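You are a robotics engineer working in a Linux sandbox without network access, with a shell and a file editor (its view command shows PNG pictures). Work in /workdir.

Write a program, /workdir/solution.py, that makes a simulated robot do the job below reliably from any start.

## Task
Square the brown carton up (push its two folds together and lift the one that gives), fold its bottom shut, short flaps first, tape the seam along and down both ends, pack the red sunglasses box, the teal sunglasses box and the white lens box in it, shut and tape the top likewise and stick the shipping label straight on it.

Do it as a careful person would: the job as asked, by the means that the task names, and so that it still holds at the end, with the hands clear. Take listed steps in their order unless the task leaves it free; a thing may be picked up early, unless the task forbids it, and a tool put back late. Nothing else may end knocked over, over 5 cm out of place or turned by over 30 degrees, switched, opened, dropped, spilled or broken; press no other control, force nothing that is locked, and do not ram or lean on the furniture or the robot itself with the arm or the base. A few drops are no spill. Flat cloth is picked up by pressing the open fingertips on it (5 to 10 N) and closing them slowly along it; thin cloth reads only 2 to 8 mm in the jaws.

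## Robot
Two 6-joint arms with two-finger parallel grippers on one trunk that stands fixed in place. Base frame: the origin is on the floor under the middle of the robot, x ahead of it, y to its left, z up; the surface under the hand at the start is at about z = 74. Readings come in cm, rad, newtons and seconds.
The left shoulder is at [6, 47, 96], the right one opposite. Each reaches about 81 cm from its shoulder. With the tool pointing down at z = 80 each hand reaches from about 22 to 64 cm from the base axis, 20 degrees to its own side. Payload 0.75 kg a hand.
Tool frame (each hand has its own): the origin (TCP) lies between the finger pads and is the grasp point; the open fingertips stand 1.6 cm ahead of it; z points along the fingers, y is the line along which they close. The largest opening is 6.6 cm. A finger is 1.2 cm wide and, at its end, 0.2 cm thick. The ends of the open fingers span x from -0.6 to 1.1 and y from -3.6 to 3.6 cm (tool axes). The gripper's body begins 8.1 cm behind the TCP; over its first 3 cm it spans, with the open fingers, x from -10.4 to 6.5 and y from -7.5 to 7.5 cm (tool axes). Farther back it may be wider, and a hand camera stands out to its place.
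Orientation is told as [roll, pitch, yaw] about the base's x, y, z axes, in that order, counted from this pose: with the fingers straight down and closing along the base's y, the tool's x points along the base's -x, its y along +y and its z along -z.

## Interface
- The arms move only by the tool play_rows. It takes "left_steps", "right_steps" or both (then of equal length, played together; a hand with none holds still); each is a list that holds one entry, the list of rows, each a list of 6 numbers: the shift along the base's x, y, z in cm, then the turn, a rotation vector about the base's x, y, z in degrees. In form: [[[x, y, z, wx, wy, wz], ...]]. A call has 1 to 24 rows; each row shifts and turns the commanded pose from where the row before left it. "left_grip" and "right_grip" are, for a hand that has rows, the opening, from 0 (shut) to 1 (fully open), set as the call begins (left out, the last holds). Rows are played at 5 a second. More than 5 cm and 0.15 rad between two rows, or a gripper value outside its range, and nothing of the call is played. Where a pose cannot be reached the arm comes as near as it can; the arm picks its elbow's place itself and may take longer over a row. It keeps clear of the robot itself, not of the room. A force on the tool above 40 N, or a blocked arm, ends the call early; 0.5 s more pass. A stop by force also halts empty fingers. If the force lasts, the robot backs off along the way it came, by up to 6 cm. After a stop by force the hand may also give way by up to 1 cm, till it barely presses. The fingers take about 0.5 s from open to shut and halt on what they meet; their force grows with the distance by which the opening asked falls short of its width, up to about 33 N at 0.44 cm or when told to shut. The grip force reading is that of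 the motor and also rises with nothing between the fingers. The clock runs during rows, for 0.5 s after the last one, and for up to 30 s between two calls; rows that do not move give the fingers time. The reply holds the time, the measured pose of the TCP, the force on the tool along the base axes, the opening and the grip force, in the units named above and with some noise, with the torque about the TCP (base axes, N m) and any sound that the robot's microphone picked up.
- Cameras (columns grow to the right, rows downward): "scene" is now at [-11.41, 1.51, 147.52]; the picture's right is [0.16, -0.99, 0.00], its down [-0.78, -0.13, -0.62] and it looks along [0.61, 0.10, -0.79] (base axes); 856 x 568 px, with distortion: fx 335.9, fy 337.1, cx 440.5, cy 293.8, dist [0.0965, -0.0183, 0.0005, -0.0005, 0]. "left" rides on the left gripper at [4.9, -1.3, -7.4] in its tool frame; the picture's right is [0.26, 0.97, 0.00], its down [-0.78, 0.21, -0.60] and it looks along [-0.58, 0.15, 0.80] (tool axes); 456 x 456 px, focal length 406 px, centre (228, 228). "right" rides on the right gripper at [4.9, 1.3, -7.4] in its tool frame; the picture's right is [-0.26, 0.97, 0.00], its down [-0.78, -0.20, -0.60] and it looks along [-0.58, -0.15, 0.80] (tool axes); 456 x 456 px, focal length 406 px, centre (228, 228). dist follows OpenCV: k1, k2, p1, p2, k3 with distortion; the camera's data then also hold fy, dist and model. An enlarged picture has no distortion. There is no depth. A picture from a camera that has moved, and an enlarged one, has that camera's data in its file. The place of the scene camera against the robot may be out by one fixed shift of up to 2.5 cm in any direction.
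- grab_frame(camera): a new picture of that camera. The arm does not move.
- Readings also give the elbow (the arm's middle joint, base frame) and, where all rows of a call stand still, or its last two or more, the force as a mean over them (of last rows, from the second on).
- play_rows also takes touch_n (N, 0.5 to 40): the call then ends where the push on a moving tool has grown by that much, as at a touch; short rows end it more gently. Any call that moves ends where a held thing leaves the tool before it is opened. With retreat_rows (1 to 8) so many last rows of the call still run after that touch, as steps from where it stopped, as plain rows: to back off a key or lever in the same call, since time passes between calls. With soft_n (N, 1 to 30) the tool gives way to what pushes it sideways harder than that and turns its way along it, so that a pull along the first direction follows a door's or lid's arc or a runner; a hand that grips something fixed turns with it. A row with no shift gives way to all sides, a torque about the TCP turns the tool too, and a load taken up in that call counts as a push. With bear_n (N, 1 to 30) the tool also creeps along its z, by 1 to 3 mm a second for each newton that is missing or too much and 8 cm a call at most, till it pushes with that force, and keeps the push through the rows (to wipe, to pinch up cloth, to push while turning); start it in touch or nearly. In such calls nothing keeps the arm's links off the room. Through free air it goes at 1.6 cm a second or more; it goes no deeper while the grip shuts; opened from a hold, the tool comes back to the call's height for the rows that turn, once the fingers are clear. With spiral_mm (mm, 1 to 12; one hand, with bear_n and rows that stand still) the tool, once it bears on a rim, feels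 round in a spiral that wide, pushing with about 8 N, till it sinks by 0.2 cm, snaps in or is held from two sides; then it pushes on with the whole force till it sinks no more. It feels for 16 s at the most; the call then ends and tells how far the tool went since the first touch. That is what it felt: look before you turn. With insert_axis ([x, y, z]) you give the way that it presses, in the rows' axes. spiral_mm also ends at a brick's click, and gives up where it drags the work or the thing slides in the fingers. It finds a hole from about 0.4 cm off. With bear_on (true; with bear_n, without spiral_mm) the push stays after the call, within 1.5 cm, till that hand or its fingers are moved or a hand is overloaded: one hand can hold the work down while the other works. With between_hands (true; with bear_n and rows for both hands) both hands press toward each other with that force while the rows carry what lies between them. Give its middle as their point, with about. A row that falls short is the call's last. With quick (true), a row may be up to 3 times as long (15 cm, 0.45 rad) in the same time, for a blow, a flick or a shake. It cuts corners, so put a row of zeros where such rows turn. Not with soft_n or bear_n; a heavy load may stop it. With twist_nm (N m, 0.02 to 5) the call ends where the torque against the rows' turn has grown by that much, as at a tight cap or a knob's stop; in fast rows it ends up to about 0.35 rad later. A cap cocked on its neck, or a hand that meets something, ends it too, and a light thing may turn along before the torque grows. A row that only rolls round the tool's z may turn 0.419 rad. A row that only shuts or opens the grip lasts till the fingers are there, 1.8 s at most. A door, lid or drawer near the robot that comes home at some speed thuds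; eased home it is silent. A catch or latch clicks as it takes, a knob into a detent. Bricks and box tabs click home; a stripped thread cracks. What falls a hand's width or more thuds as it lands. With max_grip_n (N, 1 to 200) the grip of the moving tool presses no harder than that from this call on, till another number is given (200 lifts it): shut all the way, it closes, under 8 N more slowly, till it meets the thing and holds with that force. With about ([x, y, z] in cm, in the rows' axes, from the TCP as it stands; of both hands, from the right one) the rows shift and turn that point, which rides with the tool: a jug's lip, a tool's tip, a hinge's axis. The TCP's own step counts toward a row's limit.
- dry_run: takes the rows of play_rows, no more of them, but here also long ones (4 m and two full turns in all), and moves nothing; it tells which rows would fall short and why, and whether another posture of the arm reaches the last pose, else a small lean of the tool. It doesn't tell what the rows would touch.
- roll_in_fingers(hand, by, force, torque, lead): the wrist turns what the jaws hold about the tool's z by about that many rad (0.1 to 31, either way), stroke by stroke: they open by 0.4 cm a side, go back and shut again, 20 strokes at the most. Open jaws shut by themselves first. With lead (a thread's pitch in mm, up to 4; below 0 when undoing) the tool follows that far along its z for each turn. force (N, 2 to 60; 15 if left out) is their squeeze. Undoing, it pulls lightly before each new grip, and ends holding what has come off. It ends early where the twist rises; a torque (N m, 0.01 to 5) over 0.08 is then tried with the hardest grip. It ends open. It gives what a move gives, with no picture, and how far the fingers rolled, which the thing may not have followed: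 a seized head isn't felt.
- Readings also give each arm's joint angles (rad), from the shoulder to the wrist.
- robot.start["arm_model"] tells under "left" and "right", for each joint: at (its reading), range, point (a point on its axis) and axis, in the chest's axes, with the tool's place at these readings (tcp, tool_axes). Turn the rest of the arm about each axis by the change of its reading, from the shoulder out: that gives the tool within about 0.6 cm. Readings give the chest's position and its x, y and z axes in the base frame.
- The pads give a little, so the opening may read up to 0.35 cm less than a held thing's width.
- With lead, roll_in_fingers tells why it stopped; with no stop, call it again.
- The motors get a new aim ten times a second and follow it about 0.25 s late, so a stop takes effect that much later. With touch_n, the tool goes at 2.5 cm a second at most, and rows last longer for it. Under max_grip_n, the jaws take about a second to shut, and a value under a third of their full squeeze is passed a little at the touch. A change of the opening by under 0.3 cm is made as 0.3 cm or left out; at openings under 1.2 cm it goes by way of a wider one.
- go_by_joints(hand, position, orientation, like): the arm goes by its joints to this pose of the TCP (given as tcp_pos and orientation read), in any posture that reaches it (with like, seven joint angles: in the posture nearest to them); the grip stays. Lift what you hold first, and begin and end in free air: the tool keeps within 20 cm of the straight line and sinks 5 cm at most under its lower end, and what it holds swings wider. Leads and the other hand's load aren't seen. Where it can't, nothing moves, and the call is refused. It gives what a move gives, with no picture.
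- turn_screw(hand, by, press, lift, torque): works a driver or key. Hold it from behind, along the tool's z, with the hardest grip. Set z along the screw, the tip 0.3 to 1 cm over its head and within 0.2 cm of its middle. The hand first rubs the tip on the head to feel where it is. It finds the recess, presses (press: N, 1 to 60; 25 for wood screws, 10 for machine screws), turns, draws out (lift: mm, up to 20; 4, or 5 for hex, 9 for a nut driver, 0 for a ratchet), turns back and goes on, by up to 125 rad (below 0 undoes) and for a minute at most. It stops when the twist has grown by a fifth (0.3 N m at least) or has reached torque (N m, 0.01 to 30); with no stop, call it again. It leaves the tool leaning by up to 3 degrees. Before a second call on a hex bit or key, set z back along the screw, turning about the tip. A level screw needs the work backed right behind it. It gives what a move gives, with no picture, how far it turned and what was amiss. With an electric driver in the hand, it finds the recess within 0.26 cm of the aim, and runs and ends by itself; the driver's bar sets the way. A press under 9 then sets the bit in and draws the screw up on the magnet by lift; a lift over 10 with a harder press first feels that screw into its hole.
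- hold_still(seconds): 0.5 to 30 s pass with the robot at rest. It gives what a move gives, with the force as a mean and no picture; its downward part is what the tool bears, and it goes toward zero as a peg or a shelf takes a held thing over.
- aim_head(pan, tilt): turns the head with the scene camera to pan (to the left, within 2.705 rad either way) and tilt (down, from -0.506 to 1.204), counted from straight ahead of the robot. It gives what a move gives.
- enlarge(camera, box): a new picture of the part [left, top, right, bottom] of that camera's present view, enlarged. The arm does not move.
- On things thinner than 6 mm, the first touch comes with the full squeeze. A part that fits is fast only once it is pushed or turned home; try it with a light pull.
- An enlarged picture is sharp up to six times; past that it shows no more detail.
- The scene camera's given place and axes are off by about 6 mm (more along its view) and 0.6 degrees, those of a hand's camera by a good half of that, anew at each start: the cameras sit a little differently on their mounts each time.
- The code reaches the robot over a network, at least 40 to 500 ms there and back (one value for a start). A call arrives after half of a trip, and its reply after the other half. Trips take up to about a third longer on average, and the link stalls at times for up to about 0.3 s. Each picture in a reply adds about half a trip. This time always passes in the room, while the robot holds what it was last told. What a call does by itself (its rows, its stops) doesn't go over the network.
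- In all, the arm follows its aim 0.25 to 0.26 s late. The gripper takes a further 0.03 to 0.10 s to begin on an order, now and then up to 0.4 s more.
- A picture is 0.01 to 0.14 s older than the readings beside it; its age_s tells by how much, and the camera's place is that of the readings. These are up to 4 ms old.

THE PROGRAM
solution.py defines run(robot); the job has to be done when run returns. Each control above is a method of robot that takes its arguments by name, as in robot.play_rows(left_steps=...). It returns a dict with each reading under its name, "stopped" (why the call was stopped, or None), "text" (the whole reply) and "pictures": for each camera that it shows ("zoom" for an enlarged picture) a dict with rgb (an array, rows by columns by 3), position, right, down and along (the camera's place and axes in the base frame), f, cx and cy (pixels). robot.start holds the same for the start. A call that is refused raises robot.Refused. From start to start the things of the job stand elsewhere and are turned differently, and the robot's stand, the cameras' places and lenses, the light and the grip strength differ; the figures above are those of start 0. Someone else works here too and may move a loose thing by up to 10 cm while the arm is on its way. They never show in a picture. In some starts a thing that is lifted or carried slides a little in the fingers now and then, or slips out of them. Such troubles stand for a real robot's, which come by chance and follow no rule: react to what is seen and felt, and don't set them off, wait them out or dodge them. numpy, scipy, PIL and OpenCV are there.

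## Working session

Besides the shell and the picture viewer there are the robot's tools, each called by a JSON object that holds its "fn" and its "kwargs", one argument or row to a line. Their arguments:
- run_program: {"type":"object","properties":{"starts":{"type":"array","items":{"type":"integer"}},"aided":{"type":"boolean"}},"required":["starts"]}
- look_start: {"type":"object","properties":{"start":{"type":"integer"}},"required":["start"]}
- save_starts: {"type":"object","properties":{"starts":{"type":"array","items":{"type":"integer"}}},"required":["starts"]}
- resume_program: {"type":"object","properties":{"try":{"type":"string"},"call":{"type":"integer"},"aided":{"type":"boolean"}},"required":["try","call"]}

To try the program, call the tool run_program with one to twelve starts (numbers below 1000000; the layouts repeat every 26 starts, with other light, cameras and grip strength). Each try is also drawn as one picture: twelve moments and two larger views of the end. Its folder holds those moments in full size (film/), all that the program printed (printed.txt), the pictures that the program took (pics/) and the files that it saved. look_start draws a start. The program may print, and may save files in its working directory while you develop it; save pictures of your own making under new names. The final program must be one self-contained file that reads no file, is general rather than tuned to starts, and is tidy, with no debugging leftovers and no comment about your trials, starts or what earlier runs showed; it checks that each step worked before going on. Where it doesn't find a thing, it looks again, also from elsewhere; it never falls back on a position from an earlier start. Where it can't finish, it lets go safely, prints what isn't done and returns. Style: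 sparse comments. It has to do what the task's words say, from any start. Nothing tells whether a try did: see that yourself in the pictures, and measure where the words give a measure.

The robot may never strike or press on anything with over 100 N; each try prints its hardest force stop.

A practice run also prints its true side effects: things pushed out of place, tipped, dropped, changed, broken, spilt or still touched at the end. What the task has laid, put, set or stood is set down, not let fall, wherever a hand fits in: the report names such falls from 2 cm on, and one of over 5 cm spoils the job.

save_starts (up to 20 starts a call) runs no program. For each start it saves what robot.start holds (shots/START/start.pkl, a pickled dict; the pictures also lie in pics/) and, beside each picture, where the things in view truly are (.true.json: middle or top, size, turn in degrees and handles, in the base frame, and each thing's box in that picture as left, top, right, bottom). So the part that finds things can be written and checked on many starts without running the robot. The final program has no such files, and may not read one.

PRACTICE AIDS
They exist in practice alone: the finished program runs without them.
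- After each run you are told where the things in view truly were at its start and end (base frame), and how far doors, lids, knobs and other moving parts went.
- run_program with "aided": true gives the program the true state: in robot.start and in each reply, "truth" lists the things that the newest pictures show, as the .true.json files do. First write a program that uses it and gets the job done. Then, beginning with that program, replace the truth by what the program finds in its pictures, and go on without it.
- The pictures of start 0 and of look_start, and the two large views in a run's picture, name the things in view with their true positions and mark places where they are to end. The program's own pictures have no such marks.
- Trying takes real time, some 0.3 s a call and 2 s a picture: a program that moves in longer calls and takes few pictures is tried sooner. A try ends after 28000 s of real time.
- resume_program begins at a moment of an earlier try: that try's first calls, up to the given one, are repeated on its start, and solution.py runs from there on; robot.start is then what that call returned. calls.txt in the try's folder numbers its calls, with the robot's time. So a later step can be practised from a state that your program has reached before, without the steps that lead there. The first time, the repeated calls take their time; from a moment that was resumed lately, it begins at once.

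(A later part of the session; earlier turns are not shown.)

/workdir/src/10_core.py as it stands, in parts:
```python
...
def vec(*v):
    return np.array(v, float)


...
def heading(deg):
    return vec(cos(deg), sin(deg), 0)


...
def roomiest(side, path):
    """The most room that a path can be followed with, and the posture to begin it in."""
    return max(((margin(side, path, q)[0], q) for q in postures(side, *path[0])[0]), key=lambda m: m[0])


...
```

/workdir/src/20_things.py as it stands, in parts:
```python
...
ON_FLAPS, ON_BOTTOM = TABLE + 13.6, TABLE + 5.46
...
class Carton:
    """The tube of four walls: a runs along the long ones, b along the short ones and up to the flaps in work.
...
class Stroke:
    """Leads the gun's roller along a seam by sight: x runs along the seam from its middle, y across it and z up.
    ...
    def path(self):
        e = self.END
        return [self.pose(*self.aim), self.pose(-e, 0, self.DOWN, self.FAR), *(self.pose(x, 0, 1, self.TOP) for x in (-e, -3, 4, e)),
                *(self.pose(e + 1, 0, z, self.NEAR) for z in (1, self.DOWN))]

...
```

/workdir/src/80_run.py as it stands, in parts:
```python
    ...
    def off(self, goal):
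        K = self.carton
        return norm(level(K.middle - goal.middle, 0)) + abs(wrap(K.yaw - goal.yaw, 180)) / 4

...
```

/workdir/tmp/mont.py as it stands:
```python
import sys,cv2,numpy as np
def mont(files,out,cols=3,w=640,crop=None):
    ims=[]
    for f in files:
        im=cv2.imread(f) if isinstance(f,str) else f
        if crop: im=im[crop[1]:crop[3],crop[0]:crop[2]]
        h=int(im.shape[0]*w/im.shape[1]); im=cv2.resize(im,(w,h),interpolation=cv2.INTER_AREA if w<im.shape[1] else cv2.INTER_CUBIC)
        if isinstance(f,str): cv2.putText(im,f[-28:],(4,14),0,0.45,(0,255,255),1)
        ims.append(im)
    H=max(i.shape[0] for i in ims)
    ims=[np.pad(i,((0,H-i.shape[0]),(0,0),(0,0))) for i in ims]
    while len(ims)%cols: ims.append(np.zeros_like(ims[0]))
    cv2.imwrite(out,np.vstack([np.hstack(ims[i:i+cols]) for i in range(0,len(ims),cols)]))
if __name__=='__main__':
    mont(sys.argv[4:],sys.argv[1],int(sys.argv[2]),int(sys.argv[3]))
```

```bash
cd /workdir && cat src/40_eye.py
```

```text
def blobs(mask, least):
    """The pixels (column, row) of each patch, the largest first."""
    count, labels, stats, _ = cv2.connectedComponentsWithStats(mask.astype(np.uint8))
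    order = sorted(range(1, count), key=lambda i: -stats[i, 4])
    return [np.argwhere(labels == i)[:, ::-1] for i in order[:6] if stats[i, 4] >= least]


def opened(mask, pixels):
    return cv2.morphologyEx(mask.astype(np.uint8), cv2.MORPH_OPEN, np.ones((int(pixels) | 1,) * 2, np.uint8)) > 0


def filled(pixels):
    """The middle of a patch's hull."""
    m = cv2.moments(cv2.convexHull(pixels.astype(np.int32)))
    return vec(m["m10"], m["m01"]) / max(m["m00"], 1)


class Eye:
    def __init__(self, rig):
        self.rig, self.correction, self.frame = rig, np.zeros(6), None
        self.sightings, self.touches = [], {}

    # ------------------------------------------------------------ pictures

    def scene(self):
        self.frame = self.rig.robot.grab_frame(camera="scene")["pictures"]["scene"]
        return View(self.frame, self.correction)

    def zoom(self, p, radius, scale=0.5):
        whole = View(self.frame, self.correction)
        half = np.minimum(radius * whole.pixels_per_cm(p) * vec(1.4, 1), whole.size / 2)
        middle = np.clip(whole.project(p), half, whole.size - half)
        box = [int(c) for c in np.r_[middle - half, middle + half]]
        return View(self.rig.robot.enlarge(camera="scene", box=box)["pictures"]["zoom"], self.correction, scale)

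    def closer(self, view, p, radius):
        return self.zoom(p, radius) if view.whole else view

    def hand(self, side, scale=0.7):
        picture = self.rig.robot.grab_frame(camera=side)["pictures"][side]
        (p, R), (q, S) = self.rig.reading(side), self.rig.pose(side)
        at = vec(*picture["position"])
        return View(picture, np.r_[q + S @ R.T @ (at - p) - at, rotvec(S @ R.T)], scale)

    def arms(self, view):
        balls = np.vstack([self.rig.balls(side, tips=True) for side in SIDES])
        if view.origin[0] > 0:
            return ndimage.binary_dilation(view.colour("black") > 0.7, iterations=3)
        near = ndimage.binary_dilation(view.cover(balls + [0, 0, 0, 1.5]) & (view.colour("black") > 0.5), iterations=3)
        return view.cover(balls - [0, 0, 0, 1]) | near

    # ------------------------------------------------------------ the scene camera's place

    def fingertips(self, side):
        """Notes where the foremost corner of the shut fingertips is seen, if it stands out."""
        rig = self.rig
        p, R = rig.tip(side), rig.pose(side)[1]
        view = self.zoom(p - R[:, 2], 7)
        cm, at = view.pixels_per_cm(p), view.project(p)
        way = unit(at - view.project(p - R[:, 2]))
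        corner = vec(0.55 * np.sign((view.project(p + R[:, 0]) - at) @ way), 0, 1.6)
        for patch in blobs(opened(view.colour("black") > 0.5, 3), 4 * cm * cm):
            patch = patch[(np.abs((patch - at) @ (way[1], -way[0])) < 3.5 * cm) & ((patch - at) @ way > -5 * cm)]
            if len(patch) > cm * cm:
                along, across = patch @ way, patch @ (way[1], -way[0])
                end = patch[along > along.max() - 0.15 * cm].mean(0) + 0.14 * cm * way
                widths = [np.ptp(across[along > along.max() - d * cm]) / cm for d in (0.5, 1.5)]
                if widths[0] < 1.2 and 0.9 < widths[1] < 2.6 and norm(end - at) < 4.5 * cm:
                    self.sightings.append((side, rig.angles(side, rig.reading(side)), corner, end, view))
                    return

    def calibrate(self, *touching):
        """Finds the joints' offsets and the scene camera's true place from the sightings, and from fingertips on the table."""
        self.touches.update({side: self.rig.angles(side, self.rig.reading(side)) for side in touching})

        def misses(x):
            found, offsets = [x / np.r_[[1.5] * 3, [0.4] * 3, [1.3] * 12]], dict(zip(SIDES, (x[6:12], x[12:])))
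            for side, q, corner, pixel, view in self.sightings:
                p, R = reached(side, q + offsets[side])
                seen = view.project((p + R @ corner - view.origin - x[:3]) @ spin(x[3:6]) + view.origin)
                found.append((seen - pixel) / view.pixels_per_cm(p) / 0.15)
            for side, q in self.touches.items():
                p, R = reached(side, q + offsets[side])
                found.append([(p[2] + 1.6 * R[2, 2] - 0.55 * abs(R[2, 0]) - TABLE) / 0.2])
            return np.concatenate(found)

        x = least_squares(misses, np.zeros(18), loss="soft_l1", f_scale=1.5).x
        self.correction, self.rig.offsets = x[:6], dict(zip(SIDES, (x[6:12], x[12:])))
        note("calibrated", x, len(self.sightings), np.median(np.abs(0.15 * misses(x)[18:])).round(2), 0.2 * misses(x)[-2:])

    # ------------------------------------------------------------ the table and what lies on it

    def table(self):
        """The table's near and left edge; the stand may hide the near one, so that is reckoned from the far one."""
        view = self.scene()
        xs, ys = np.arange(32, 106, 0.25), np.arange(-92, 58, 0.25)
        rows, columns, _ = view.index(np.stack(np.meshgrid(xs, ys, [TABLE], indexing="ij"), -1)[:, :, 0])
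        log = np.log(blur(view.rgb, 0.7)[rows, columns] + 4)
        yellow = log[..., 1] - log[..., 2]

        def end(lines, places, least):
            step = np.median(np.clip(lines[:, :-4] - lines[:, 4:], -0.1, 0.1), axis=0) * (places[2:-2] > least)
            return places[2 + int(np.argmax(ndimage.gaussian_filter1d(step, 2)))]

        self.edge = end((yellow + 0.3 * log[..., 1])[xs < 84], ys, 22)
        self.near = end(yellow.T[(ys > self.edge - 26) & (ys < self.edge - 2)], xs, 80) - TABLE_DEPTH
        return self.near, self.edge

    def spots(self, view, likeness, z, size, avoid=(), within=None):
        """The places over the table, at this height, where a patch of about this size stands out most."""
        xs, ys = np.arange(self.near - 8, self.near + 48, 0.5), np.arange(self.edge - 124, self.edge + 4, 0.5)
        places = np.stack(np.meshgrid(xs, ys, [z], indexing="ij"), -1)[:, :, 0]
        seen = view.at(likeness, places).astype(np.float32)
        for box in avoid:
            seen *= distance(places, box) > 0
        if within:
            seen *= distance(places, within) < 0
        peaks = blur(seen, 0.7 * size) - 0.7 * blur(seen, 2.2 * size)
        tops = np.argwhere((peaks == ndimage.maximum_filter(peaks, int(2 * size))) & (peaks > max(0.08, 0.4 * peaks.max())))
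        return [places[i, j] for i, j in sorted(tops, key=lambda t: -peaks[tuple(t)])[:8]]

    def sheet(self, view, p, yaw):
        view = self.closer(view, p, 11)
        match = Match(view, p, "white", 0.25, self.arms(view) & (view.origin[0] < 0))
        q, score, share = match.search(lambda q: box_panels(q, LABEL, p[2]), (p[0], p[1], yaw), (1.5, 1.5, 25), 1200)
        label = Item(q, q[2], LABEL)
        label.centre[2] = p[2]
        note("sheet", q, score, share)
        return label if share > 0.55 and score > 20 else None

    def label_on_feeder(self, view):
        dark, front = blur(view.colour("black"), 1), np.array([(-3.5, y, -z) for y in (-2, 0, 2) for z in (4, 5, 6)])
        spots = [p for p in self.spots(view, view.colour("white"), LABEL_HEIGHT, 8) if view.at(dark, p + front).mean() > 0.25]
        return next(filter(None, (self.sheet(view, p, 0) for p in spots)), None)

    def label_on(self, K):
        view = self.scene()
        spots = self.spots(view, view.colour("white"), K.top[2], 8, within=block(K.top, K.axes, (26, 19, 2)))
        return self.sheet(view, spots[0], K.yaw) if spots else None

    def hub(self, view):
        """The red hub of the tape roll of the lying gun."""
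        cm, found = view.pixels_per_cm(vec(48, -50, 80)), []
        red = blobs(opened(view.colour("red") > 0.5, 3), 8 * cm * cm)
        for ring in blobs(view.colour("orange") > 0.5, 8 * cm * cm):
            hull = cv2.convexHull(ring.astype(np.int32))
            found += [view.on_plane(filled(p), TABLE + GUN[2]) for p in red if cv2.pointPolygonTest(hull, tuple(filled(p)), False) > 0]
        return found[0] if found else None

    def gun(self, view):
        hub = self.hub(view)
        if hub is None:
            return None
        view = self.closer(view, hub - 5 * EX, 15)
        hub = self.hub(view) if self.hub(view) is not None else hub
        for patch in blobs(view.colour("red") > 0.5, 12 * view.pixels_per_cm(hub) ** 2):
            handle = view.on_plane(patch.mean(0), TABLE + 3)
            if 9 < norm(level(hub - handle, 0)) < 17:
                match = Match(view, handle, "red", 0.4, self.arms(view))
                q = match.search(lambda q: box_panels(q, GUN_HANDLE, TABLE + 1.3), (*handle[:2], azimuth(hub - handle)), (1, 1, 12), 600)[0]
                yaw = azimuth(hub - level(q, 0)) - azimuth(vec(*GUN_PARTS[1][0]) - GUN_PARTS[0][0])
                note("gun", q, hub, yaw)
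                if abs(wrap(q[2] - yaw)) < 12:
                    return Item(hub - turn(EZ, q[2]) @ GUN_PARTS[1][0], q[2], GUN)
        return None

    def gun_held(self, hold):
        """How the gun sits in the right hand."""
        p, R = self.rig.pose("right")

        def shape(holds):
            middles, axes = gun_in_hand(holds)
            return p + middles @ R.T, R @ axes

        middle, axes = shape(hold)
        view = self.zoom(middle + axes @ (7, -1, 0), 14)
        match = GunMatch(view, middle, "red", 2, np.zeros(view.rgb.shape[:2], bool))
        hold, _, share = match.search(shape, hold, (0.8, 0.5, 5, 6))
        if share < 0.4 or np.abs(hold[2:]).max() > 25:
            raise Trouble("the tape gun isn't to be seen in the hand")
        return hold

    @staticmethod
    def fit_box(match, name, guess, spread, size):
        q, score, share = match.search(lambda q: box_panels(q, size, TABLE, name != "white"), guess, spread, 600)
        return score * (1.06 if tuple(size) == BOXES[name] else 1), share, Item(q, q[2], size)

    def boxes(self, view, names, avoid, K):
        """The boxes on the table, on whichever face they lie."""
        found = {}
        before = self.shape(K)(self.row(K)[None])[0] if K.corner > 14 else ()
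        match = Match(view, vec(45, 10, TABLE), "red", 0.4, self.arms(view), before)
        for name in names:
            x, y, z = BOXES[name]
            likeness = view.colour(name)
            match.colour = 0.4 * (2 * likeness - 1)
            fits = [self.fit_box(match, name, (p[0], p[1], 0), (x / 10, x / 10, 60), BOXES[name]) for p in self.spots(view, likeness, TABLE + 3.5, (x + y) / 2.5, avoid)]
            for _, _, item in sorted(fits, key=lambda f: -f[0])[:2]:
                close = self.closer(view, item.centre, x / 2 + 5)
                fine = Match(close, item.centre, name, 0.4, self.arms(close), before)
                fits = [self.fit_box(fine, name, (*item.centre[:2], item.yaw), (0.6, 0.6, 8), size) for size in [(x, y, z), (x, z, y)] + [(y, z, x), (z, y, x)] * (x < 10)]
                score, share, item = max(fits, key=lambda f: f[0])
                note("box", name, [(round(f[0]), round(f[1], 2)) for f in fits])
                if share > 0.5 and score > 1.5 * x:
                    found[name] = item
                    break
        return found

    def inside(self, view, K):
        """The boxes that are to be seen in the open carton."""
        grid = K.middle + np.array(list(product(np.arange(-11, 11.1, 0.5), np.arange(-7.5, 7.6, 0.5), [-0.8]))) @ K.axes.T
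        areas = {name: 0.25 * view.at(opened(view.colour(name) > 0.5, view.pixels_per_cm(K.middle) * 0.6), grid).sum() for name in BOXES}
        note("inside", areas)
        return {name for name, area in areas.items() if area > 5}

    # ------------------------------------------------------------ the carton

    @staticmethod
    def shape(K):
        return lambda q: carton_panels(q, None if K.lies else K.middle[2], K.based)

    @staticmethod
    def row(K):
        return vec(*(K.foot if K.lies else K.middle)[:2], K.yaw, K.corner, *K.flaps.values())

    def fit_carton(self, match, K, far=1.0):
        fixed, free = K.sealed or K.lies and not K.based, not K.based and min(K.flaps.values()) < 60
        spread = (4 * far, 4 * far, 12 * far, 9 * far * free) + (12 * (not fixed),) * 4
        q, score, share = match.search(self.shape(K), self.row(K), spread, int(2500 * far))
        if K.lies:
            seen, share = Carton.lying(q, wrap(q[2]), max(q[3], 2), K.based), share / np.interp(q[3], [6, 14], [0.62, 1])
        else:
            seen = Carton(level(q, K.middle[2]), heading(q[2]), EZ, q[3], dict(zip(FLAPS, q[4:])))
        return score, share, seen

    def carton(self, K, others=()):
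        """The carton near where it is expected; else anywhere, and also as it may be after a mishap."""
        view = self.zoom(K.middle, 27)
        score, share, seen = self.fit_carton(Match(view, K.middle, "brown", 0.08, self.arms(view)), K)
        note("carton", round(score), round(share, 2))
        if share < 0.66 or norm(seen.middle - K.middle) > 8:
            view = self.zoom(vec(42, -10, TABLE + 6), 38, 0.7)
            match = Match(view, K.middle, "brown", 0.08, self.arms(view))
            fits = [self.fit_carton(match, other, 2.5) for other in (seen, *others)]
            note("wide", [(round(f[0]), round(f[1], 2)) for f in fits])
            score, share, seen = max(fits, key=lambda f: f[0])
        if share < 0.45:
            raise Trouble("the carton isn't to be seen")
        return seen

    def moved(self, shape, row, p, radius, colour, weight):
        """Whether a shape is clearly seen somewhere else than where it was."""
        view, fixed = self.zoom(p, radius), [0] * (len(row) - 3)
        match = Match(view, p, colour, weight, self.arms(view))
        q, score, _ = match.search(shape, row, [4, 4, 10] + fixed, 1500)
        here = match.search(shape, row, [0.2, 0.2, 0.5] + fixed, 30)[1]
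        note("moved?", colour, (q - row)[:3], round(score), round(here))
        return norm((q - row)[:3] / (1, 1, 4)) > 1.3 and score > here + 0.4 * radius

    def carton_moved(self, K):
        return self.moved(self.shape(K), self.row(K), K.middle, 27, "brown", 0.08)

    def box_moved(self, name, item):
        return self.moved(lambda q: box_panels(q, item.size, TABLE, name != "white"), vec(*item.centre[:2], item.yaw), item.centre, 16, name, 0.4)

    def tape_on(self, view, points, across):
        """Whether each of the points has tape on it."""
        orange = view.colour("orange")
        return np.mean([view.at(orange, np.array(points) + d * across) for d in np.linspace(-1.2, 1.2, 5)], axis=0) > 0.4
```

```bash
cd /workdir && sed -n 150,440p src/10_core.py
```

```text
    w = p - HAND * R[:, 2] - SHOULDER[side]
    return p - unit(w) * max(0.0, norm(w) - UPPER - FORE + 0.5), R


def margin(side, path, q):
    """The least room that the joints keep along a path begun in the posture q, and the last posture."""
    least = 90.0
    for p, R in between(path):
        both, spare = postures(side, p, R)
        both = [q + wrap(c - q) for c in both]
        step = [np.abs(c - q)[3:].sum() for c in both]
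        q = both[int(np.argmin(step))]
        least = min(least, (q - LIMITS[:, 0]).min(), (LIMITS[:, 1] - q).min(), 10 * (spare - 0.4), 110 - min(step), abs(q[4]))
    return least, q


def roomiest(side, path):
    """The most room that a path can be followed with, and the posture to begin it in."""
    return max(((margin(side, path, q)[0], q) for q in postures(side, *path[0])[0]), key=lambda m: m[0])


def arm_balls(side, p, R, gap=0.0, tips=False):
    """Hand and forearm as balls (x, y, z, radius); the last two centimetres of the fingers only with tips."""
    finger = [(0.3, 0.7)] * tips + [(3.2, 0.9), (5.3, 1.4), (7.6, 1.8)]
    hand = [(-0.1 * d, k * (gap / 2 + 0.8 * r), 1.6 - d, r) for k in (-1, 1) for d, r in finger]
    hand += [(x, y, -9.8, 1.8) for x in (-0.7, 0.7) for y in (-5.7, -2.9, 0, 2.9, 5.7)]
    hand += [(x, y, -10.2, 2.0) for x in (-8.4, -5.4) for y in (-0.6, 0.6)]
    hand += [(4.9, -1.3 if side == "left" else 1.3, -8.0, 1.7), (0, 0, -13.5, 3.4), (0, 0, -17, 3.4), (0, 0, -20.5, 3.6)]
    balls = np.array(hand)
    balls[:, :3] = p + balls[:, :3] @ R.T
    fore = np.linspace(p - HAND * R[:, 2], elbow(side, postures(side, p, R)[0][0]), 6)[1:]
    return np.vstack([balls, np.c_[fore, np.full(5, 3.4)]])


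def block(centre, axes, size):
    return np.asarray(centre, float), np.asarray(axes, float), np.asarray(size, float) / 2


STAND = [block((-13, 0, 41.7), np.eye(3), (60, 200, 83.4))] + [block(p - 6 * EZ, np.eye(3), (13, 13, 16)) for p in SHOULDER.values()]


def distance(points, box):
    centre, axes, half = box
    d = np.abs((points - centre) @ axes) - half
    return np.linalg.norm(np.maximum(d, 0), axis=-1) + np.minimum(d.max(-1), 0)


def clearance(balls, blocks, other=None):
    least = (balls[:, 2] - balls[:, 3]).min() - TABLE + 0.8
    for box in blocks:
        least = min(least, (distance(balls[:, :3], box) - balls[:, 3]).min())
    if other is not None:
        apart = np.linalg.norm(balls[:, None, :3] - other[:, :3], axis=2) - balls[:, None, 3] - other[:, 3]
        least = min(least, apart.min() - 2.0)
    return least


def merit(side, path, blocks, gap=0.0, others=None, floor=-9.0):
    """How well a path suits an arm, up to 2: the lesser of its clearance and a tenth of its joints' room."""
    least = min(2.0, *(postures(side, p, R)[1] - 0.4 for p, R in path))
    for i, (p, R) in enumerate(path):
        if least < floor:
            return least
        other = None if others is None else others[min(i, len(others) - 1)]
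        least = min(least, clearance(arm_balls(side, p, R, gap), blocks, other))
    return least if least < floor else min(least, roomiest(side, path)[0] / 10)


def choose(side, options, blocks, gap=0.0, others=None):
    """Of the options (cost, path, anything), the one whose merit exceeds its cost most; its merit comes first."""
    best, score = None, -np.inf
    for option in sorted(options, key=lambda o: o[0]):
        if 2.0 - option[0] <= score:
            break
        m = merit(side, option[1], blocks, gap, others, score + option[0])
        if m - option[0] > score:
            best, score = (m, *option[1:]), m - option[0]
    return best


class Rig:
    """Moves the arms. Readings and orders are in the motors' terms; all else is corrected for the joints' offsets."""

    def __init__(self, robot):
        self.robot, self.state = robot, robot.start
        self.order, self.lost = {s: self.reading(s) for s in SIDES}, set()
        self.offsets = dict.fromkeys(SIDES, np.zeros(6))
        self.load = dict.fromkeys(SIDES, np.zeros((0, 4)))

    def reading(self, side):
        R = Rotation.from_euler("xyz", self.state[side + "_orientation"]).as_matrix() @ DOWN
        return vec(*self.state[side + "_tcp_pos"]), R

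    def angles(self, side, pose):
        return postures(side, *pose)[0][int(self.joints(side)[4] < 0)]

    def corrected(self, side, pose, way=1):
        return reached(side, self.angles(side, pose) + way * self.offsets[side])

    def pose(self, side):
        return self.corrected(side, self.reading(side))

    @property
    def aim(self):
        return {s: self.corrected(s, self.order[s]) for s in SIDES}

    def tip(self, side):
        p, R = self.pose(side)
        return p + 1.6 * R[:, 2]

    def force(self, side):
        return vec(*self.state[side + "_wrist_force"])

    def gap(self, side):
        return self.state[side + "_finger_gap"]

    def joints(self, side):
        q = np.degrees(np.delete(self.state[side + "_joint angles"], 2))
        return q * SENSE[side] + self.offsets[side]

    def balls(self, side, pose=None, gap=None, tips=False):
        """An arm and what it holds, as it stands or at a pose."""
        p, R = pose or self.pose(side)
        load = np.c_[p + self.load[side][:, :3] @ R.T, self.load[side][:, 3]]
        return np.vstack([arm_balls(side, p, R, self.gap(side) if gap is None else gap, tips), load])

    def move(self, paths, speed=12.0, turning=35.0, gaps=None, **options):
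        """Follows a pose or a list of poses with each hand named. With touch_n it tells whether it was stopped."""
        paths = {s: p if isinstance(p, list) else [p] for s, p in paths.items()}
        rows, at = {s: [] for s in paths}, dict(self.order)
        for k in range(max(map(len, paths.values()))):
            legs = {}
            for s, path in paths.items():
                p, R = self.corrected(s, within(s, *path[min(k, len(path) - 1)]), -1)
                legs[s], at[s] = np.r_[p - at[s][0], rotvec(R @ at[s][1].T)], (p, R)
            seconds = max(max(norm(d[:3]) / speed, norm(d[3:]) / turning) for d in legs.values())
            n = max(1, int(np.ceil(5 * seconds - 1e-6)))
            for s, d in legs.items():
                rows[s] += [(d / n).tolist()] * n
        for i in range(0, max(map(len, rows.values())), 24):
            call = {s + "_steps": [r[i:i + 24]] for s, r in rows.items()}
            call.update({s + "_grip": float(np.clip(g / OPEN, 0, 1)) for s, g in (gaps or {}).items()})
            self.state = self.robot.play_rows(**call, **options)
            stop, short = self.state["stopped"] or "", "out of reach" in self.state["text"]
            if "as much as was asked" in stop and not short:
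                for s in paths:
                    (p, R), (q, S) = self.order[s], at[s]
                    t = (self.reading(s)[0] - p) @ (q - p) / (norm(q - p) ** 2 + 1e-9)
                    self.order[s] = p + t * (q - p), spin(t * rotvec(S @ R.T)) @ R
                self.lost.update(paths)
                return True
            if stop or short:
                self.order.update({s: self.reading(s) for s in paths})
                self.lost.update(paths)
                raise (Slipped if "left the tool" in stop else Trouble)(stop) if stop else NoWay("a pose is out of reach")
        self.order = at
        if "bear_n" in options:
            self.order.update({s: self.reading(s) for s in paths})
            self.lost.update(paths)
        return False

    def nudge(self, side, d, **options):
        return self.move({side: shifted(self.aim[side], d)}, **options)

    def grip(self, side, gap, **options):
        self.move({side: self.aim[side]}, gaps={side: gap}, **options)

    def wait(self, seconds):
        self.state = self.robot.hold_still(seconds=seconds)

    def settle(self, side, p):
        """Takes up the lag that the joints' friction leaves."""
        lag = p - self.pose(side)[0]
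        if norm(lag) > 0.15:
            self.nudge(side, lag * min(1.0, 1.5 / norm(lag)), speed=4)

    def touch(self, side, d, newtons=7):
        """Feels along d. Friction can pass for a touch, so a firmer push has to stop at the same place. Gives the fingertips' place."""
        end, way, last = self.tip(side) + d, unit(d), None
        for _ in range(12):
            left = (end - self.tip(side)) @ way
            if left < 0.1:
                return None
            if self.nudge(side, (left + 0.6 + (last is not None)) * way, speed=2, touch_n=newtons + 5 * (last is not None)):
                if last is not None and (self.tip(side) - last) @ way < 0.2:
                    break
                last = self.tip(side)
        return self.tip(side)

    def hop(self, side, q, halvings=3):
        p, R = reached(side, q - self.offsets[side])
        like = np.radians(np.insert((q - self.offsets[side]) * SENSE[side], 2, 0))
        try:
            self.state = self.robot.go_by_joints(hand=side, position=p.tolist(), like=like.tolist(),
                                                 orientation=Rotation.from_matrix(R @ DOWN).as_euler("xyz").tolist())
        except self.robot.Refused as refusal:
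            if not halvings:
                raise Trouble(str(refusal))
            self.hop(side, (self.joints(side) + q) / 2, halvings - 1)
            return self.hop(side, q, halvings - 1)
        if self.state["stopped"]:
            self.order[side] = self.reading(side)
            raise (Slipped if "left the tool" in self.state["stopped"] else Trouble)(self.state["stopped"])
        self.order[side] = p, R
        self.lost.discard(side)

    def travel(self, side, path, blocks, gap=None):
        """Goes through free air to the first pose of a path, in a posture that can follow the whole of it."""
        for _ in range(2):
            try:
                return self.route(side, path, blocks, gap)
            except NoWay:
                q = self.joints(side)
                q[1:3] += max(0, 40 - q[2]) * vec(-0.6, 1)
                self.hop(side, np.clip(q, LIMITS[:, 0] + 8, LIMITS[:, 1] - 8))
        self.route(side, path, blocks, gap)

    def route(self, side, path, blocks, gap):
        other = self.balls(SIDES[side == "left"])

        def free(q):
            return clearance(self.balls(side, reached(side, q), gap, True), blocks, other)

        for _ in range(3):
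            pose = self.pose(side)
            ways = [2.5 * way for way in (0 * EZ, EZ, -pose[1][:, 2])]
            rooms = [clearance(self.balls(side, shifted(pose, 2 * way), None, True), blocks, other) for way in ways]
            if rooms[0] > 1.2 or max(rooms) < rooms[0] + 0.5:
                break
            self.nudge(side, ways[int(np.argmax(rooms))], speed=8)
        now = self.joints(side)
        room, goal = roomiest(side, path)
        for q in postures(side, *path[0])[0]:
            if q[4] * now[4] > 0 and margin(side, path, q)[0] >= min(room, 20):
                goal = q
        gap = self.gap(side) if gap is None else gap
        if gap < self.gap(side) - 0.3 or gap > self.gap(side) + 0.3 and free(now) > 1:
            self.grip(side, gap)

        def steps(a, b):
            return np.linspace(a, b, int(np.abs((b - a) * [1.6, 1.6, 1.4, 1, 1, 0.8]).max() / 7) + 2)[1:]

        def raised(q, yaw, reach):
            return np.r_[yaw, postures(side, SHOULDER[side] + vec(reach, 0, 12), DOWN)[0][0][1:3], q[3:]]

        def lifted(q, height):
            p, R = reached(side, q)
            both, spare = postures(side, p + height * EZ, R)
            return min((q + wrap(c - q) for c in both), key=lambda c: np.abs(c - q).sum())

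        routes = [[goal]] if goal[4] * now[4] > 0 else []
        for height in (4, 8) if routes else ():
            route = [lifted(now, height), lifted(goal, height), goal]
            routes += [route] * all((LIMITS[:, 0] + 3 < q).all() and (q < LIMITS[:, 1] - 3).all() for q in route)
        for reach in (42, 34, 26):
            up, down = raised(now, now[0], reach), raised(goal, goal[0], reach)
            if goal[4] * now[4] > 0:
                routes += [[down, goal], [up, goal], [up, down, goal]]
            routes += [[up, raised(now, now[0] / 3, reach), raised(goal, now[0] / 3, reach), down, goal]]
        needed = min(3.0, free(now) - 0.3, free(goal) - 0.3)
        dice, fixed, score, best = np.random.default_rng(0), len(routes), min(needed, 0), None
        for i in range(fixed + 200):
            if i >= fixed:
                via = np.linspace(now, goal, 5)[1:4:2] + dice.normal(size=(2, 6)) * (14, 12, 12, 25, 12, 25)
                routes.append([*np.clip(via, LIMITS[:, 0] + 8, LIMITS[:, 1] - 8), goal])
            least = needed
            for q in np.vstack([steps(a, b) for a, b in zip([now] + routes[i], routes[i])]):
                least = min(least, free(q))
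                if least < score:
                    break
            else:
                score, best = least, routes[i]
            if best and (score >= needed or i >= fixed - 1 and score > 1):
                break
        if not best:
            raise NoWay("no free way for the %s arm" % side)
        route, poses = best, []
        pace = dict(speed=10, turning=20) if len(self.load[side]) else dict(speed=24, turning=42)
        for a, b in zip([now] + route, route):
            if a[4] * b[4] > 0 and min(abs(a[4]), abs(b[4])) > 12:
                poses += [reached(side, q) for q in steps(a, b)]
                continue
            if poses:
                self.move({side: poses}, **pace)
            poses = []
            self.hop(side, b)
        self.move({side: poses + [path[0]]}, **pace)
        if gap > self.gap(side) + 0.3:
            self.grip(side, gap)
        if side in self.lost and free(goal) > 1.5:
            self.hop(side, goal)
```

```bash
cd /workdir && grep -n "tape\|TROUBLE\|LOOK" runs/095_start5/notes.txt | sed -n 1,80p | cut -c1-170; ls runs/095_start5/pics | grep right | tail -12; cat b.sh pic.py | head -50
```

```text
6:   LOOK 83 lies [ 50.8  -5.8 -89.9   2.    0.    0.    0.    0. ] | truth None None {}
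19:   LOOK 112 lies [ 50.8  -6.5 -89.9   2.    0.    0.    0.    0. ] | truth None None {}
32:   LOOK 144 lies [ 50.8  -6.4 -90.1   2.    0.    0.    0.    0. ] | truth None None {}
40:   LOOK 155 lies [ 50.8  -5.7 -89.6   2.    0.    0.    0.    0. ] | truth None None {}
53:   LOOK 206 z88 [ 42.8  -6.2 -74.1  44.9  -0.1   1.7   4.8  -4.4] | truth None None {}
56:   LOOK 209 z88 [ 42.8  -6.2 -74.7  45.9   0.2   2.2   3.8  -2.9] | truth None None {}
62:   LOOK 229 z88 [ 40.1 -13.1 -40.7  86.6   1.   -2.3   3.1  -3.9] | truth None None {}
67:   LOOK 243 z88 [ 39.4 -12.  -40.6  87.3  53.5  50.   -1.6  -3.1] | truth None None {}
72:   LOOK 258 z88 [ 39.3 -11.8 -41.1  88.   76.8  83.8   0.   -2.3] | truth None None {}
81:   LOOK 284 z88 [ 39.2 -11.4 -40.2  87.8  75.8  87.8   0.4  39.7] | truth None None {}
88:   LOOK 306 z88 [ 39.2 -11.  -41.   88.8  84.1  88.2  42.9  37.5] | truth None None {}
94:   LOOK 324 z88 [ 40.   -9.9 -43.8  89.3  85.   89.8  56.3  54.1] | truth None None {}
95:   MARK tape 324
97:   LOOK 327 z88 [ 40.   -9.9 -43.5  88.3  86.2  88.2  54.2  55. ] | truth None None {}
98:   tape [0 0 0 0 0 0 0 0 0 0 0 0 0 0]
101:   MARK tape 342
103:   LOOK 347 z88 [ 38.4 -15.  -48.9  89.2  83.8  87.6  54.8  52.5] | truth None None {}
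104:   tape [0 0 0 0 0 0 0 0 0 0 0 0 0 0]
111:   TROUBLE 415 the tape gun isn't to be seen in the hand
112:   MARK tape 431
115:   LOOK 435 z88 [ 36.5 -14.6 -58.7  89.2  90.   90.   90.   90. ] | truth None None {}
116:   tape [1 1 1 1 1 1 0 0 0 0 0 0 0 0]
123:   MARK tape 569
126:   LOOK 574 z88 [ 37.7 -15.1 -56.   89.2  90.   90.   90.   90. ] | truth None None {}
127:   tape [1 1 1 1 1 1 0 1 0 0 0 1 0 0]
134:   TROUBLE 665 a pose is out of reach
135:   MARK tape 683
138:   LOOK 687 z88 [ 38.4 -15.4 -56.8  89.2  90.   90.   90.   90. ] | truth None None {}
139:   tape [1 1 1 1 1 1 0 1 0 0 0 1 0 0]
146:   MARK tape 820
149:   LOOK 825 z88 [ 39.2 -16.  124.3  87.8   8.5 -21.   -3.9  13.7] | truth None None {}
150:   tape [1 1 1 1 1 1 1 1 1 1 1 1 0 0]
157:   MARK tape 961
160:   LOOK 966 z88 [ 39.1 -15.9 123.9  87.4   8.2 -20.    0.8  11.1] | truth None None {}
161:   tape [1 1 1 1 1 1 1 1 1 1 1 1 0 0]
168:   MARK tape 1099
171:   LOOK 1104 z88 [ 39.9 -16.3 124.3  87.1  -5.  -20.6  11.5  11.9] | truth None None {}
172:   tape [1 1 1 1 1 1 1 1 1 1 1 1 0 0]
179:   MARK tape 1234
182:   LOOK 1239 z88 [ 39.9 -16.5 124.8  87.6  -3.6 -21.3   1.4  13. ] | truth None None {}
184:   tape [1 1 1 1 1 1 1 1 1 1 1 1 1 1 1 1]
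188:   LOOK 1247 z79 [ 39.5 -16.3 124.7  90.   -2.4   6.3  -1.9   1.3] | truth None None {}
192:   LOOK 1251 z79 [ 39.3 -16.2 124.7  90.   -2.9   3.4  -1.2   1.7] | truth None None {}
195:   TROUBLE 1258 stopped in row 2 (left hand): the force on the tool passed its limit at 43 N (the readings are from after the stop); the commanded pose is now the mea
199:   LOOK 1268 z79 [ 40.  -15.5 126.4  90.   -2.4   0.5  -3.1   2.1] | truth None None {}
203:   TROUBLE 1278 the fingers have missed a flap
207:   LOOK 1290 z79 [ 39.2 -14.5 125.1  90.   -4.9   2.2  -3.9   2.7] | truth None None {}
211:   TROUBLE 1301 the fingers have missed a flap
000_right.json
000_right.png
1307_right.json
1307_right.png
#!/bin/bash
# b.sh [-r run mark] files...
cd /workdir
if [ "$1" = "-r" ]; then f=$(ls -d runs/$2*|tail -1)/mark_$3.pkl; shift 3; fi
cat src/[0-9]*.py $@ > solution.py
if [ -n "$f" ]; then echo "STATE = '$(base64 -w0 $f)'" >> solution.py; python3 -c "import pickle;print('resume','$f'.split('/')[1],pickle.load(open('$f','rb'))['n'])"; fi
python3 -m py_compile solution.py
"""pic.py run call... -> tmp/m.png of the pictures of these calls"""
import sys,glob,os,re
run=sorted(glob.glob('/workdir/runs/%s*'%sys.argv[1]))[-1]
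files=sorted(glob.glob(run+'/pics/*.png'),key=lambda f:(int(os.path.basename(f).split('_')[0]),f))
calls=[int(l.split()[0]) for l in open(run+'/log.txt') if re.match(r'\d+ (enlar)',l)]
z=[f for f in files if 'zoom' in f]
m=dict(zip(calls[::-1],z[::-1]))
want=[min((c for c in m if c>=int(a)),default=max(m)) for a in sys.argv[4:]]
print(len(calls),len(z),want)
os.system('python3 /workdir/tmp/mont.py /workdir/tmp/m.png %s %s %s'%(sys.argv[2],sys.argv[3],' '.join(m[c] for c in want)))
```

```bash
cd /workdir && awk '$1>=921 && $1<=947' runs/095_start5/log.txt | cut -c1-120; echo; awk '$1>=1195 && $1<=1221' runs/095_start5/log.txt | cut -c1-120; ls runs/095_start5/pics | wc -l
```

```text
921 enlar {'camera': 'scene'} 
922 play_  R d[0.  0.  0.2] tip[ 21.4   5.9 102.2] F[-0.  3. -2.] g2.2 
923 play_  R d[ 0.2 -0.   0.1] tip[ 21.5   5.9 102.3] F[ 0. -6. -4.] g2.2 
924 play_  R d[ 0.2 -0.   0.1] tip[ 21.5   5.9 102.4] F[ 0. -7. -4.] g2.2 
925 play_  R d[ 0.2 -0.   0.1] tip[ 21.7   5.9 102.4] F[ 0. -6. -5.] g2.2 
926 play_  R d[ 0.2 -0.   0.1] tip[ 21.8   5.9 102.5] F[-0. -7. -4.] g2.2 
927 play_  R d[ 0.2 -0.   0.1] tip[ 22.1   5.9 102.5] F[ 1. -6. -5.] g2.2 
928 play_  R d[ 0.2 -0.   0.1] tip[ 22.3   5.9 102.7] F[-1. -7. -6.] g2.2 
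929 play_  R d[ 0.2 -0.   0.1] tip[ 22.5   5.8 102.8] F[ 0. -8. -6.] g2.2 
930 play_  R d[ 0.2 -0.   0.1] tip[ 22.7   5.9 102.7] F[-1.  2. -3.] g2.2 
931 play_  R d[ 0.2 -0.   0.1] tip[ 22.9   5.8 102.6] F[ 0. -4. -4.] g2.2 
932 play_  R d[ 0.2 -0.   0.1] tip[ 23.1   5.9 102.7] F[-1. -0. -4.] g2.2 
933 play_  R d[ 0.2 -0.   0.1] tip[ 23.2   6.  102.5] F[-2.  5. -3.] g2.2 
934 play_  R d[ 0.2 -0.   0.1] tip[ 23.4   6.  102.5] F[-2.  1. -4.] g2.2 
935 play_  R d[ 0.2 -0.   0.1] tip[ 23.5   6.1 102.1] F[-2.  9. -3.] g2.2 
936 play_  R d[ 0.  -0.2  0.7] tip[ 23.5   6.1 102.1] F[-2. 12. -3.] g2.2 
937 play_  R d[-0.  -0.2  0.7] tip[ 23.6   6.  102.3] F[-1. 10. -5.] g2.2 
938 play_  R d[-0.  -0.2  0.6] tip[ 23.6   5.8 103. ] F[-2. 10. -6.] g2.2 
939 play_  R d[-0.1 -0.1  0.4] tip[ 23.6   5.7 103.1] F[-1.  3. -7.] g2.2 
940 play_  R d[-0.1 -0.1  0.4] tip[ 23.6   5.6 103.5] F[-1.  8. -6.] g2.2 
941 play_  R d[-0.1  0.4 -1.2] tip[ 23.6   5.5 103.6] F[-0.  5. -5.] g2.2 
942 play_  R d[-0.1  0.4 -1.2] tip[ 23.6   5.5 103.6] F[ 0.  0. -4.] g2.2 
943 play_  R d[-0.1  0.4 -1.2] tip[ 23.6   5.8 102.8] F[ 1. -8. -6.] g2.2 
944 play_  R d[-0.1  0.3 -1.2] tip[ 23.6   6.  101.8] F[-0. -4. -3.] g2.2 
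945 play_  R d[ 0.   0.3 -1.2] tip[ 23.6   6.3 100.6] F[-0. -0. -4.] g2.2 
946 play_  R d[ 0.1  0.2 -1. ] tip[23.6  6.6 99.4] F[ 1. -8. -5.] g2.2 
947 play_  R d[ 0.1  0.1 -0.4] tip[23.5  6.7 99.1] F[ 0. -3. -2.] g2.2 

1195 play_  R d[ 0.1  1.  -2.6] tip[ 25.7   8.7 104.7] F[ 1. -7. -5.] g2.2 
1196 enlar {'camera': 'scene'} 
1197 play_  R d[ 0.5  0.3 -1.6] tip[ 26.    8.9 103.6] F[-0.  1. -2.] g2.2 
1198 enlar {'camera': 'scene'} 
1199 play_  R d[ 0.2  0.1 -0.5] tip[ 26.2   9.1 102.4] F[ 0. -8. -5.] g2.2 
1200 enlar {'camera': 'scene'} 
1201 play_  R d[ 0.1 -0.1  0.1] tip[ 26.3   9.1 101.9] F[ 0. -3. -5.] g2.2 
1202 play_  R d[ 0.1 -0.   0.1] tip[ 26.5   9.1 102.1] F[-1.  1. -4.] g2.2 
1203 play_  R d[ 0.1 -0.   0.1] tip[ 26.6   9.  102.1] F[ 0. -0. -4.] g2.2 
1204 play_  R d[ 0.1 -0.2  0.1] tip[ 26.6   9.  100.7] F[-0.  9. -3.] g2.2 
1205 play_  R d[ 0.2 -0.5  0. ] tip[ 26.8   8.5 100.6] F[ 0. 11. -4.] g2.2 
1206 play_  R d[ 0.2 -0.5  0. ] tip[ 27.    8.1 100.7] F[-0. 10. -4.] g2.2 
1207 play_  R d[ 0.2 -0.5  0. ] tip[ 27.2   7.6 100.7] F[-0.  5. -4.] g2.2 
1208 play_  R d[ 0.3 -0.5  0. ] tip[ 27.2   7.3 100.9] F[-2. 11. -4.] g2.2 
1209 play_  R d[ 0.3 -0.4  0. ] tip[ 27.3   7.  101.3] F[-2. 14. -2.] g2.2 
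1210 play_  R d[ 0.2 -0.5  0. ] tip[ 27.3   6.7 101.3] F[-2. 15. -2.] g2.2 
1211 play_  R d[ 0.3 -0.4  0. ] tip[ 27.3   6.4 101.4] F[-4. 13. -1.] g2.2 
1212 play_  R d[ 0.3 -0.4  0. ] tip[ 27.4   6.2 101.7] F[-5. 15.  0.] g2.2 
1213 play_  R d[ 0.3 -0.4  0. ] tip[ 27.5   5.8 101.6] F[-5. 14. -1.] g2.3 
1214 play_  R d[ 0.3 -0.4  0. ] tip[ 27.8   5.4 101.7] F[-5. 14. -2.] g2.3 
1215 play_  R d[-0.   0.   1.5] tip[ 28.3   5.1 102.1] F[-2.  2. -8.] g2.4 
1216 play_  R d[-0.1  0.2  1.3] tip[ 28.4   5.2 103.9] F[-3.  1. -7.] g2.4 
1217 play_  R d[-0.1  0.1 -1.5] tip[ 28.4   5.2 103.7] F[-4.  8. -1.] g2.4 
1218 play_  R d[-0.1  0.1 -1.5] tip[ 28.4   5.2 102.9] F[-3.  7. -3.] g2.4 
1219 play_  R d[-0.1  0.1 -1.5] tip[ 28.4   5.  101.8] F[-3.  6. -2.] g2.4 
1220 play_  R d[-0.1  0.1 -1.5] tip[ 28.4   5.  100.7] F[-1.  3. -2.] g2.4 
1221 play_  R d[-0.1  0.2 -0.9] tip[28.4  5.  99.8] F[-0.  3. -1.] g2.4 
576
```

```bash
cd /workdir && cat tmp/off.py tmp/m1.py tmp/ed.py; cat > tmp/r1.py <<'E'
exec(open('/workdir/tmp/off.py').read())
class E_: rig=None
for z in (ON_FLAPS,ON_BOTTOM):
  print('z',z)
  for yaw in (-50,-42,-34,-26):
    print(yaw,' | '.join(' '.join('%3.0f'%roomiest("right",Stroke(E_,Carton(vec(x,y,z),heading(yaw))).path())[0] for y in (-8,-11,-14,-17,-20)) for x in (35,38,41,44,47)))
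E
python3 tmp/r1.py
```

```text
import sys, glob, pickle, json, time, types
exec("".join(open(f).read() for f in sorted(glob.glob('/workdir/src/[1-8]*.py'))))
np.set_printoptions(suppress=True,precision=1,linewidth=200,legacy="1.25")
sys.path.insert(0,'/workdir/tmp'); from fake import Fake
N=[]
def note(*a): N.append(a)
def mark(*a): pass
class Planned(Exception): pass
Eye.show=lambda *a,**k:None
def job(near=22,edge=40,k=1):
    j=Job(Fake(types.SimpleNamespace(**globals()),k)); j.near,j.edge=near,edge
    def stop(*a,**k): raise Planned()
    j.approach=stop; return j
def room(f,*a):
    N.clear()
    try: f(*a)
    except Planned: pass
    except NoWay: return N[-1][1] if N and N[-1][0]=='pair' else -9
    return N[-1][1] if N[-1][0]=='pair' else N[-1][2]
def back(o):
    if isinstance(o, tuple) and len(o) == 3 and isinstance(o[0], str) and o[0] == "obj":
        x = object.__new__(globals()[o[1]]); x.__dict__.update(o[2]); return x
    return {k: back(v) for k, v in o.items()} if isinstance(o, dict) else type(o)(map(back, o)) if type(o) in (tuple, list) else o
def from_mark(run,n):
    keep=pickle.load(open(glob.glob('/workdir/runs/%s*/mark_%d.pkl'%(run,n))[0],'rb')); j=job(); j.__dict__.update(back(keep['job'])); j.eye.__dict__.update(back(keep['eye'])); return j
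def put(j,side,q):
    f=j.rig.robot; f.put(side,*reached(side,vec(*q)),vec(*q)); j.rig.state=f.st; j.rig.order[side]=j.rig.reading(side)
exec(open('/workdir/tmp/off.py').read())
H=ON_FLAPS if sys.argv[1]=='b' else ON_BOTTOM
def C(x,y,yaw,s,l1,l2): return Carton(vec(x,y,H),heading(yaw),flaps=dict(zip(FLAPS,(s,s,l1,l2))))
def bend(j,which,w):
    N.clear()
    try: j.bend_long(which,w)
    except Planned: pass
    return max(min(n[2],n[3]) for n in N if len(n)==5)
for x in (38,41,44):
  for y in (-20,-17,-14,-11):
    out=[]
    for yaw in (-50,-42,-34):
        j=job(26,40); j.enter=lambda *a,**k:None; r=[]
        j.carton=C(x,y,yaw,0,0,0); r.append(room(j.fold))
        j.carton=C(x,y,yaw,48,0,0); r.append(room(j.tuck,134))
        j.carton=C(x,y,yaw,78,0,0); r.append(bend(j,[-1,1],True))
        j.carton=C(x,y,yaw,86,0,39); r.append(bend(j,[-1],False))
        j.carton=C(x,y,yaw,86,41,38); r.append(room(j.press_long))
        r.append(roomiest('right',Stroke(j.eye,j.carton).path())[0]/10)
        out.append(' '.join('%3d'%min(20,max(-99,round(10*v))) for v in r))
    print(x,y,' | '.join(out),flush=True)
import re
def sub(f,a,b,n=1):
    p='/workdir/'+(f if '/' in f else __import__('glob').glob('/workdir/src/%s*'%f)[0][9:]); s=open(p).read()
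    assert s.count(a)>=1,(f,a[:60]); assert n==0 or s.count(a)==n,(f,s.count(a),a[:60])
    open(p,'w').write(s.replace(a,b))
def fn(f,name,new):
    """replace a method or function by name"""
    p='/workdir/'+(f if '/' in f else __import__('glob').glob('/workdir/src/%s*'%f)[0][9:]); L=open(p).read().split('\n')
    want=len(new.lstrip('\n'))-len(new.lstrip('\n').lstrip(' ')) if new.strip() else 4
    i=[k for k,l in enumerate(L) if re.match(r' {%d}def %s\('%(want,name),l)]; assert len(i)==1,(name,i); i=i[0]
    j=i+1
    while j<len(L) and (not L[j].strip() or len(L[j])-len(L[j].lstrip())>want): j+=1
    k=j
    while not L[k-1].strip(): k-=1
    L[i:(k if new.strip() else j)]=new.strip('\n').split('\n') if new.strip() else []
    open(p,'w').write('\n'.join(L))
z 87.6
-50 -59 -30  -2  26  28 | -56 -27   1  27  31 | -54 -25   3  27  34 | -54 -25   3  27  34 | -55 -26   2  10  10
-42 -12  16  30  32  33 |  -8  21  31  36  37 |  -5  20  24  27  27 |  -9  -4   0   2   3 | -33 -28 -24 -22 -21
-34  28  35  38  38  38 |   6  12  17  20  22 | -18 -12  -7  -4  -2 | -42 -36 -32 -29 -27 | -66 -61 -57 -54 -52
-26  -2   5  11  15  18 | -26 -19 -13  -9  -6 | -50 -43 -38 -34 -31 | -74 -68 -63 -59 -56 | -99 -93 -88 -84 -82
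z 79.46
-50 -41 -12  12  20  26 | -38  -9  13  21  26 | -37  -7  14  21  27 | -36  -7  14  21  27 | -38  -8  13  21  27
-42   7  17  24  29  33 |  10  18  25  30  33 |  11  19  25  31  33 |  12  20  26  31  34 |   8  13  17  19  20
-34  22  28  32  33  33 |  23  29  34  33  33 |  24  30  34  33  33 |  -2   4   9  12  14 | -28 -22 -18 -15 -13
-26  32  33  33  33  34 |  15  23  29  33  33 | -10  -3   2   7  10 | -36 -30 -24 -20 -17 | -63 -56 -51 -47 -44
```

```bash
cd /workdir && sed -i 's/for x in (38,41,44)/for x in (36,39,42)/; s/for y in (-20,-17,-14,-11)/for y in (-20,-17,-14)/; s/for yaw in (-50,-42,-34)/for yaw in (-46,-39,-32)/' tmp/m1.py && (time python3 tmp/m1.py b > tmp/m1b.txt) 2>&1 | grep real & cd /workdir; sleep 1; python3 tmp/m1.py t > tmp/m1t.txt; wait; cat tmp/m1b.txt; echo; cat tmp/m1t.txt
```

```text
real	1m10.671s
36 -20  -5  -3  20  20 -15  20 |  -5  -5  20  20   2  20 |  -5  -5  16   2  17  20
36 -17   6  10  20  20   7  20 |   6   7  20  20  20  20 |   6   7  20  20  20  20
36 -14  12  16  20  20  20  20 |  10  16  20  20  20  20 |   4  14  20  20  20  20
39 -20 -10  -5  18  19 -12  20 |  -5  -5  20  20  -5  20 |  -5  -7  15   1   5   7
39 -17   3   7  20  20  10  20 |   1   7  20  20  17  20 |  -3   8  20  20  20   5
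39 -14  11  16  20  20  20  20 |   4  16  20  20  20  20 |   6  14  20  20  20   1
42 -20 -26 -15  16  13 -12  20 | -14 -12  20  20   2   8 |  -9 -12  14  -2  14 -18
42 -17  -5  -1  20  18  10  20 |  -5  -5  20  20  20   7 |  -5  -5  20  20  20 -20
42 -14   6  14  20  20  20  20 |   6  12  20  20  20   4 |  -2   7  20  20  20 -23

36 -20   6   7  17  20  11  20 |   3   7   4  16  14  20 |  -3  10   6   6  15  20
36 -17  12  16  17  20  19  20 |  12  16   3  20  20  20 |   6  11   5  16  20  20
36 -14   6  16  17  19  20  19 |  12  16   3  20  20  20 |  12  16   4  20  18  20
39 -20  -5   4  16  20  13  20 |  -5   0  12  16  13  20 |  -5   0   6   5  12  20
39 -17  11  15  19  20  20  20 |   6  12  17  19  20  20 |   6   7  12  15  20  20
39 -14  12  16  19  20  20  20 |  12  16  18  20  20  20 |   4  16  17  20  20  20
42 -20 -11  -5  15  20  14  20 |  -5  -5  11  14  16  20 |  -5  -5   5   4  16  20
42 -17   6   8  19  20  20  20 |   6   7  16  20  20  20 |   2   7  11  14  20  20
42 -14  12  16  20  20  20  20 |   4  16  19  20  20  20 |   6  14  16  20  18  18
```

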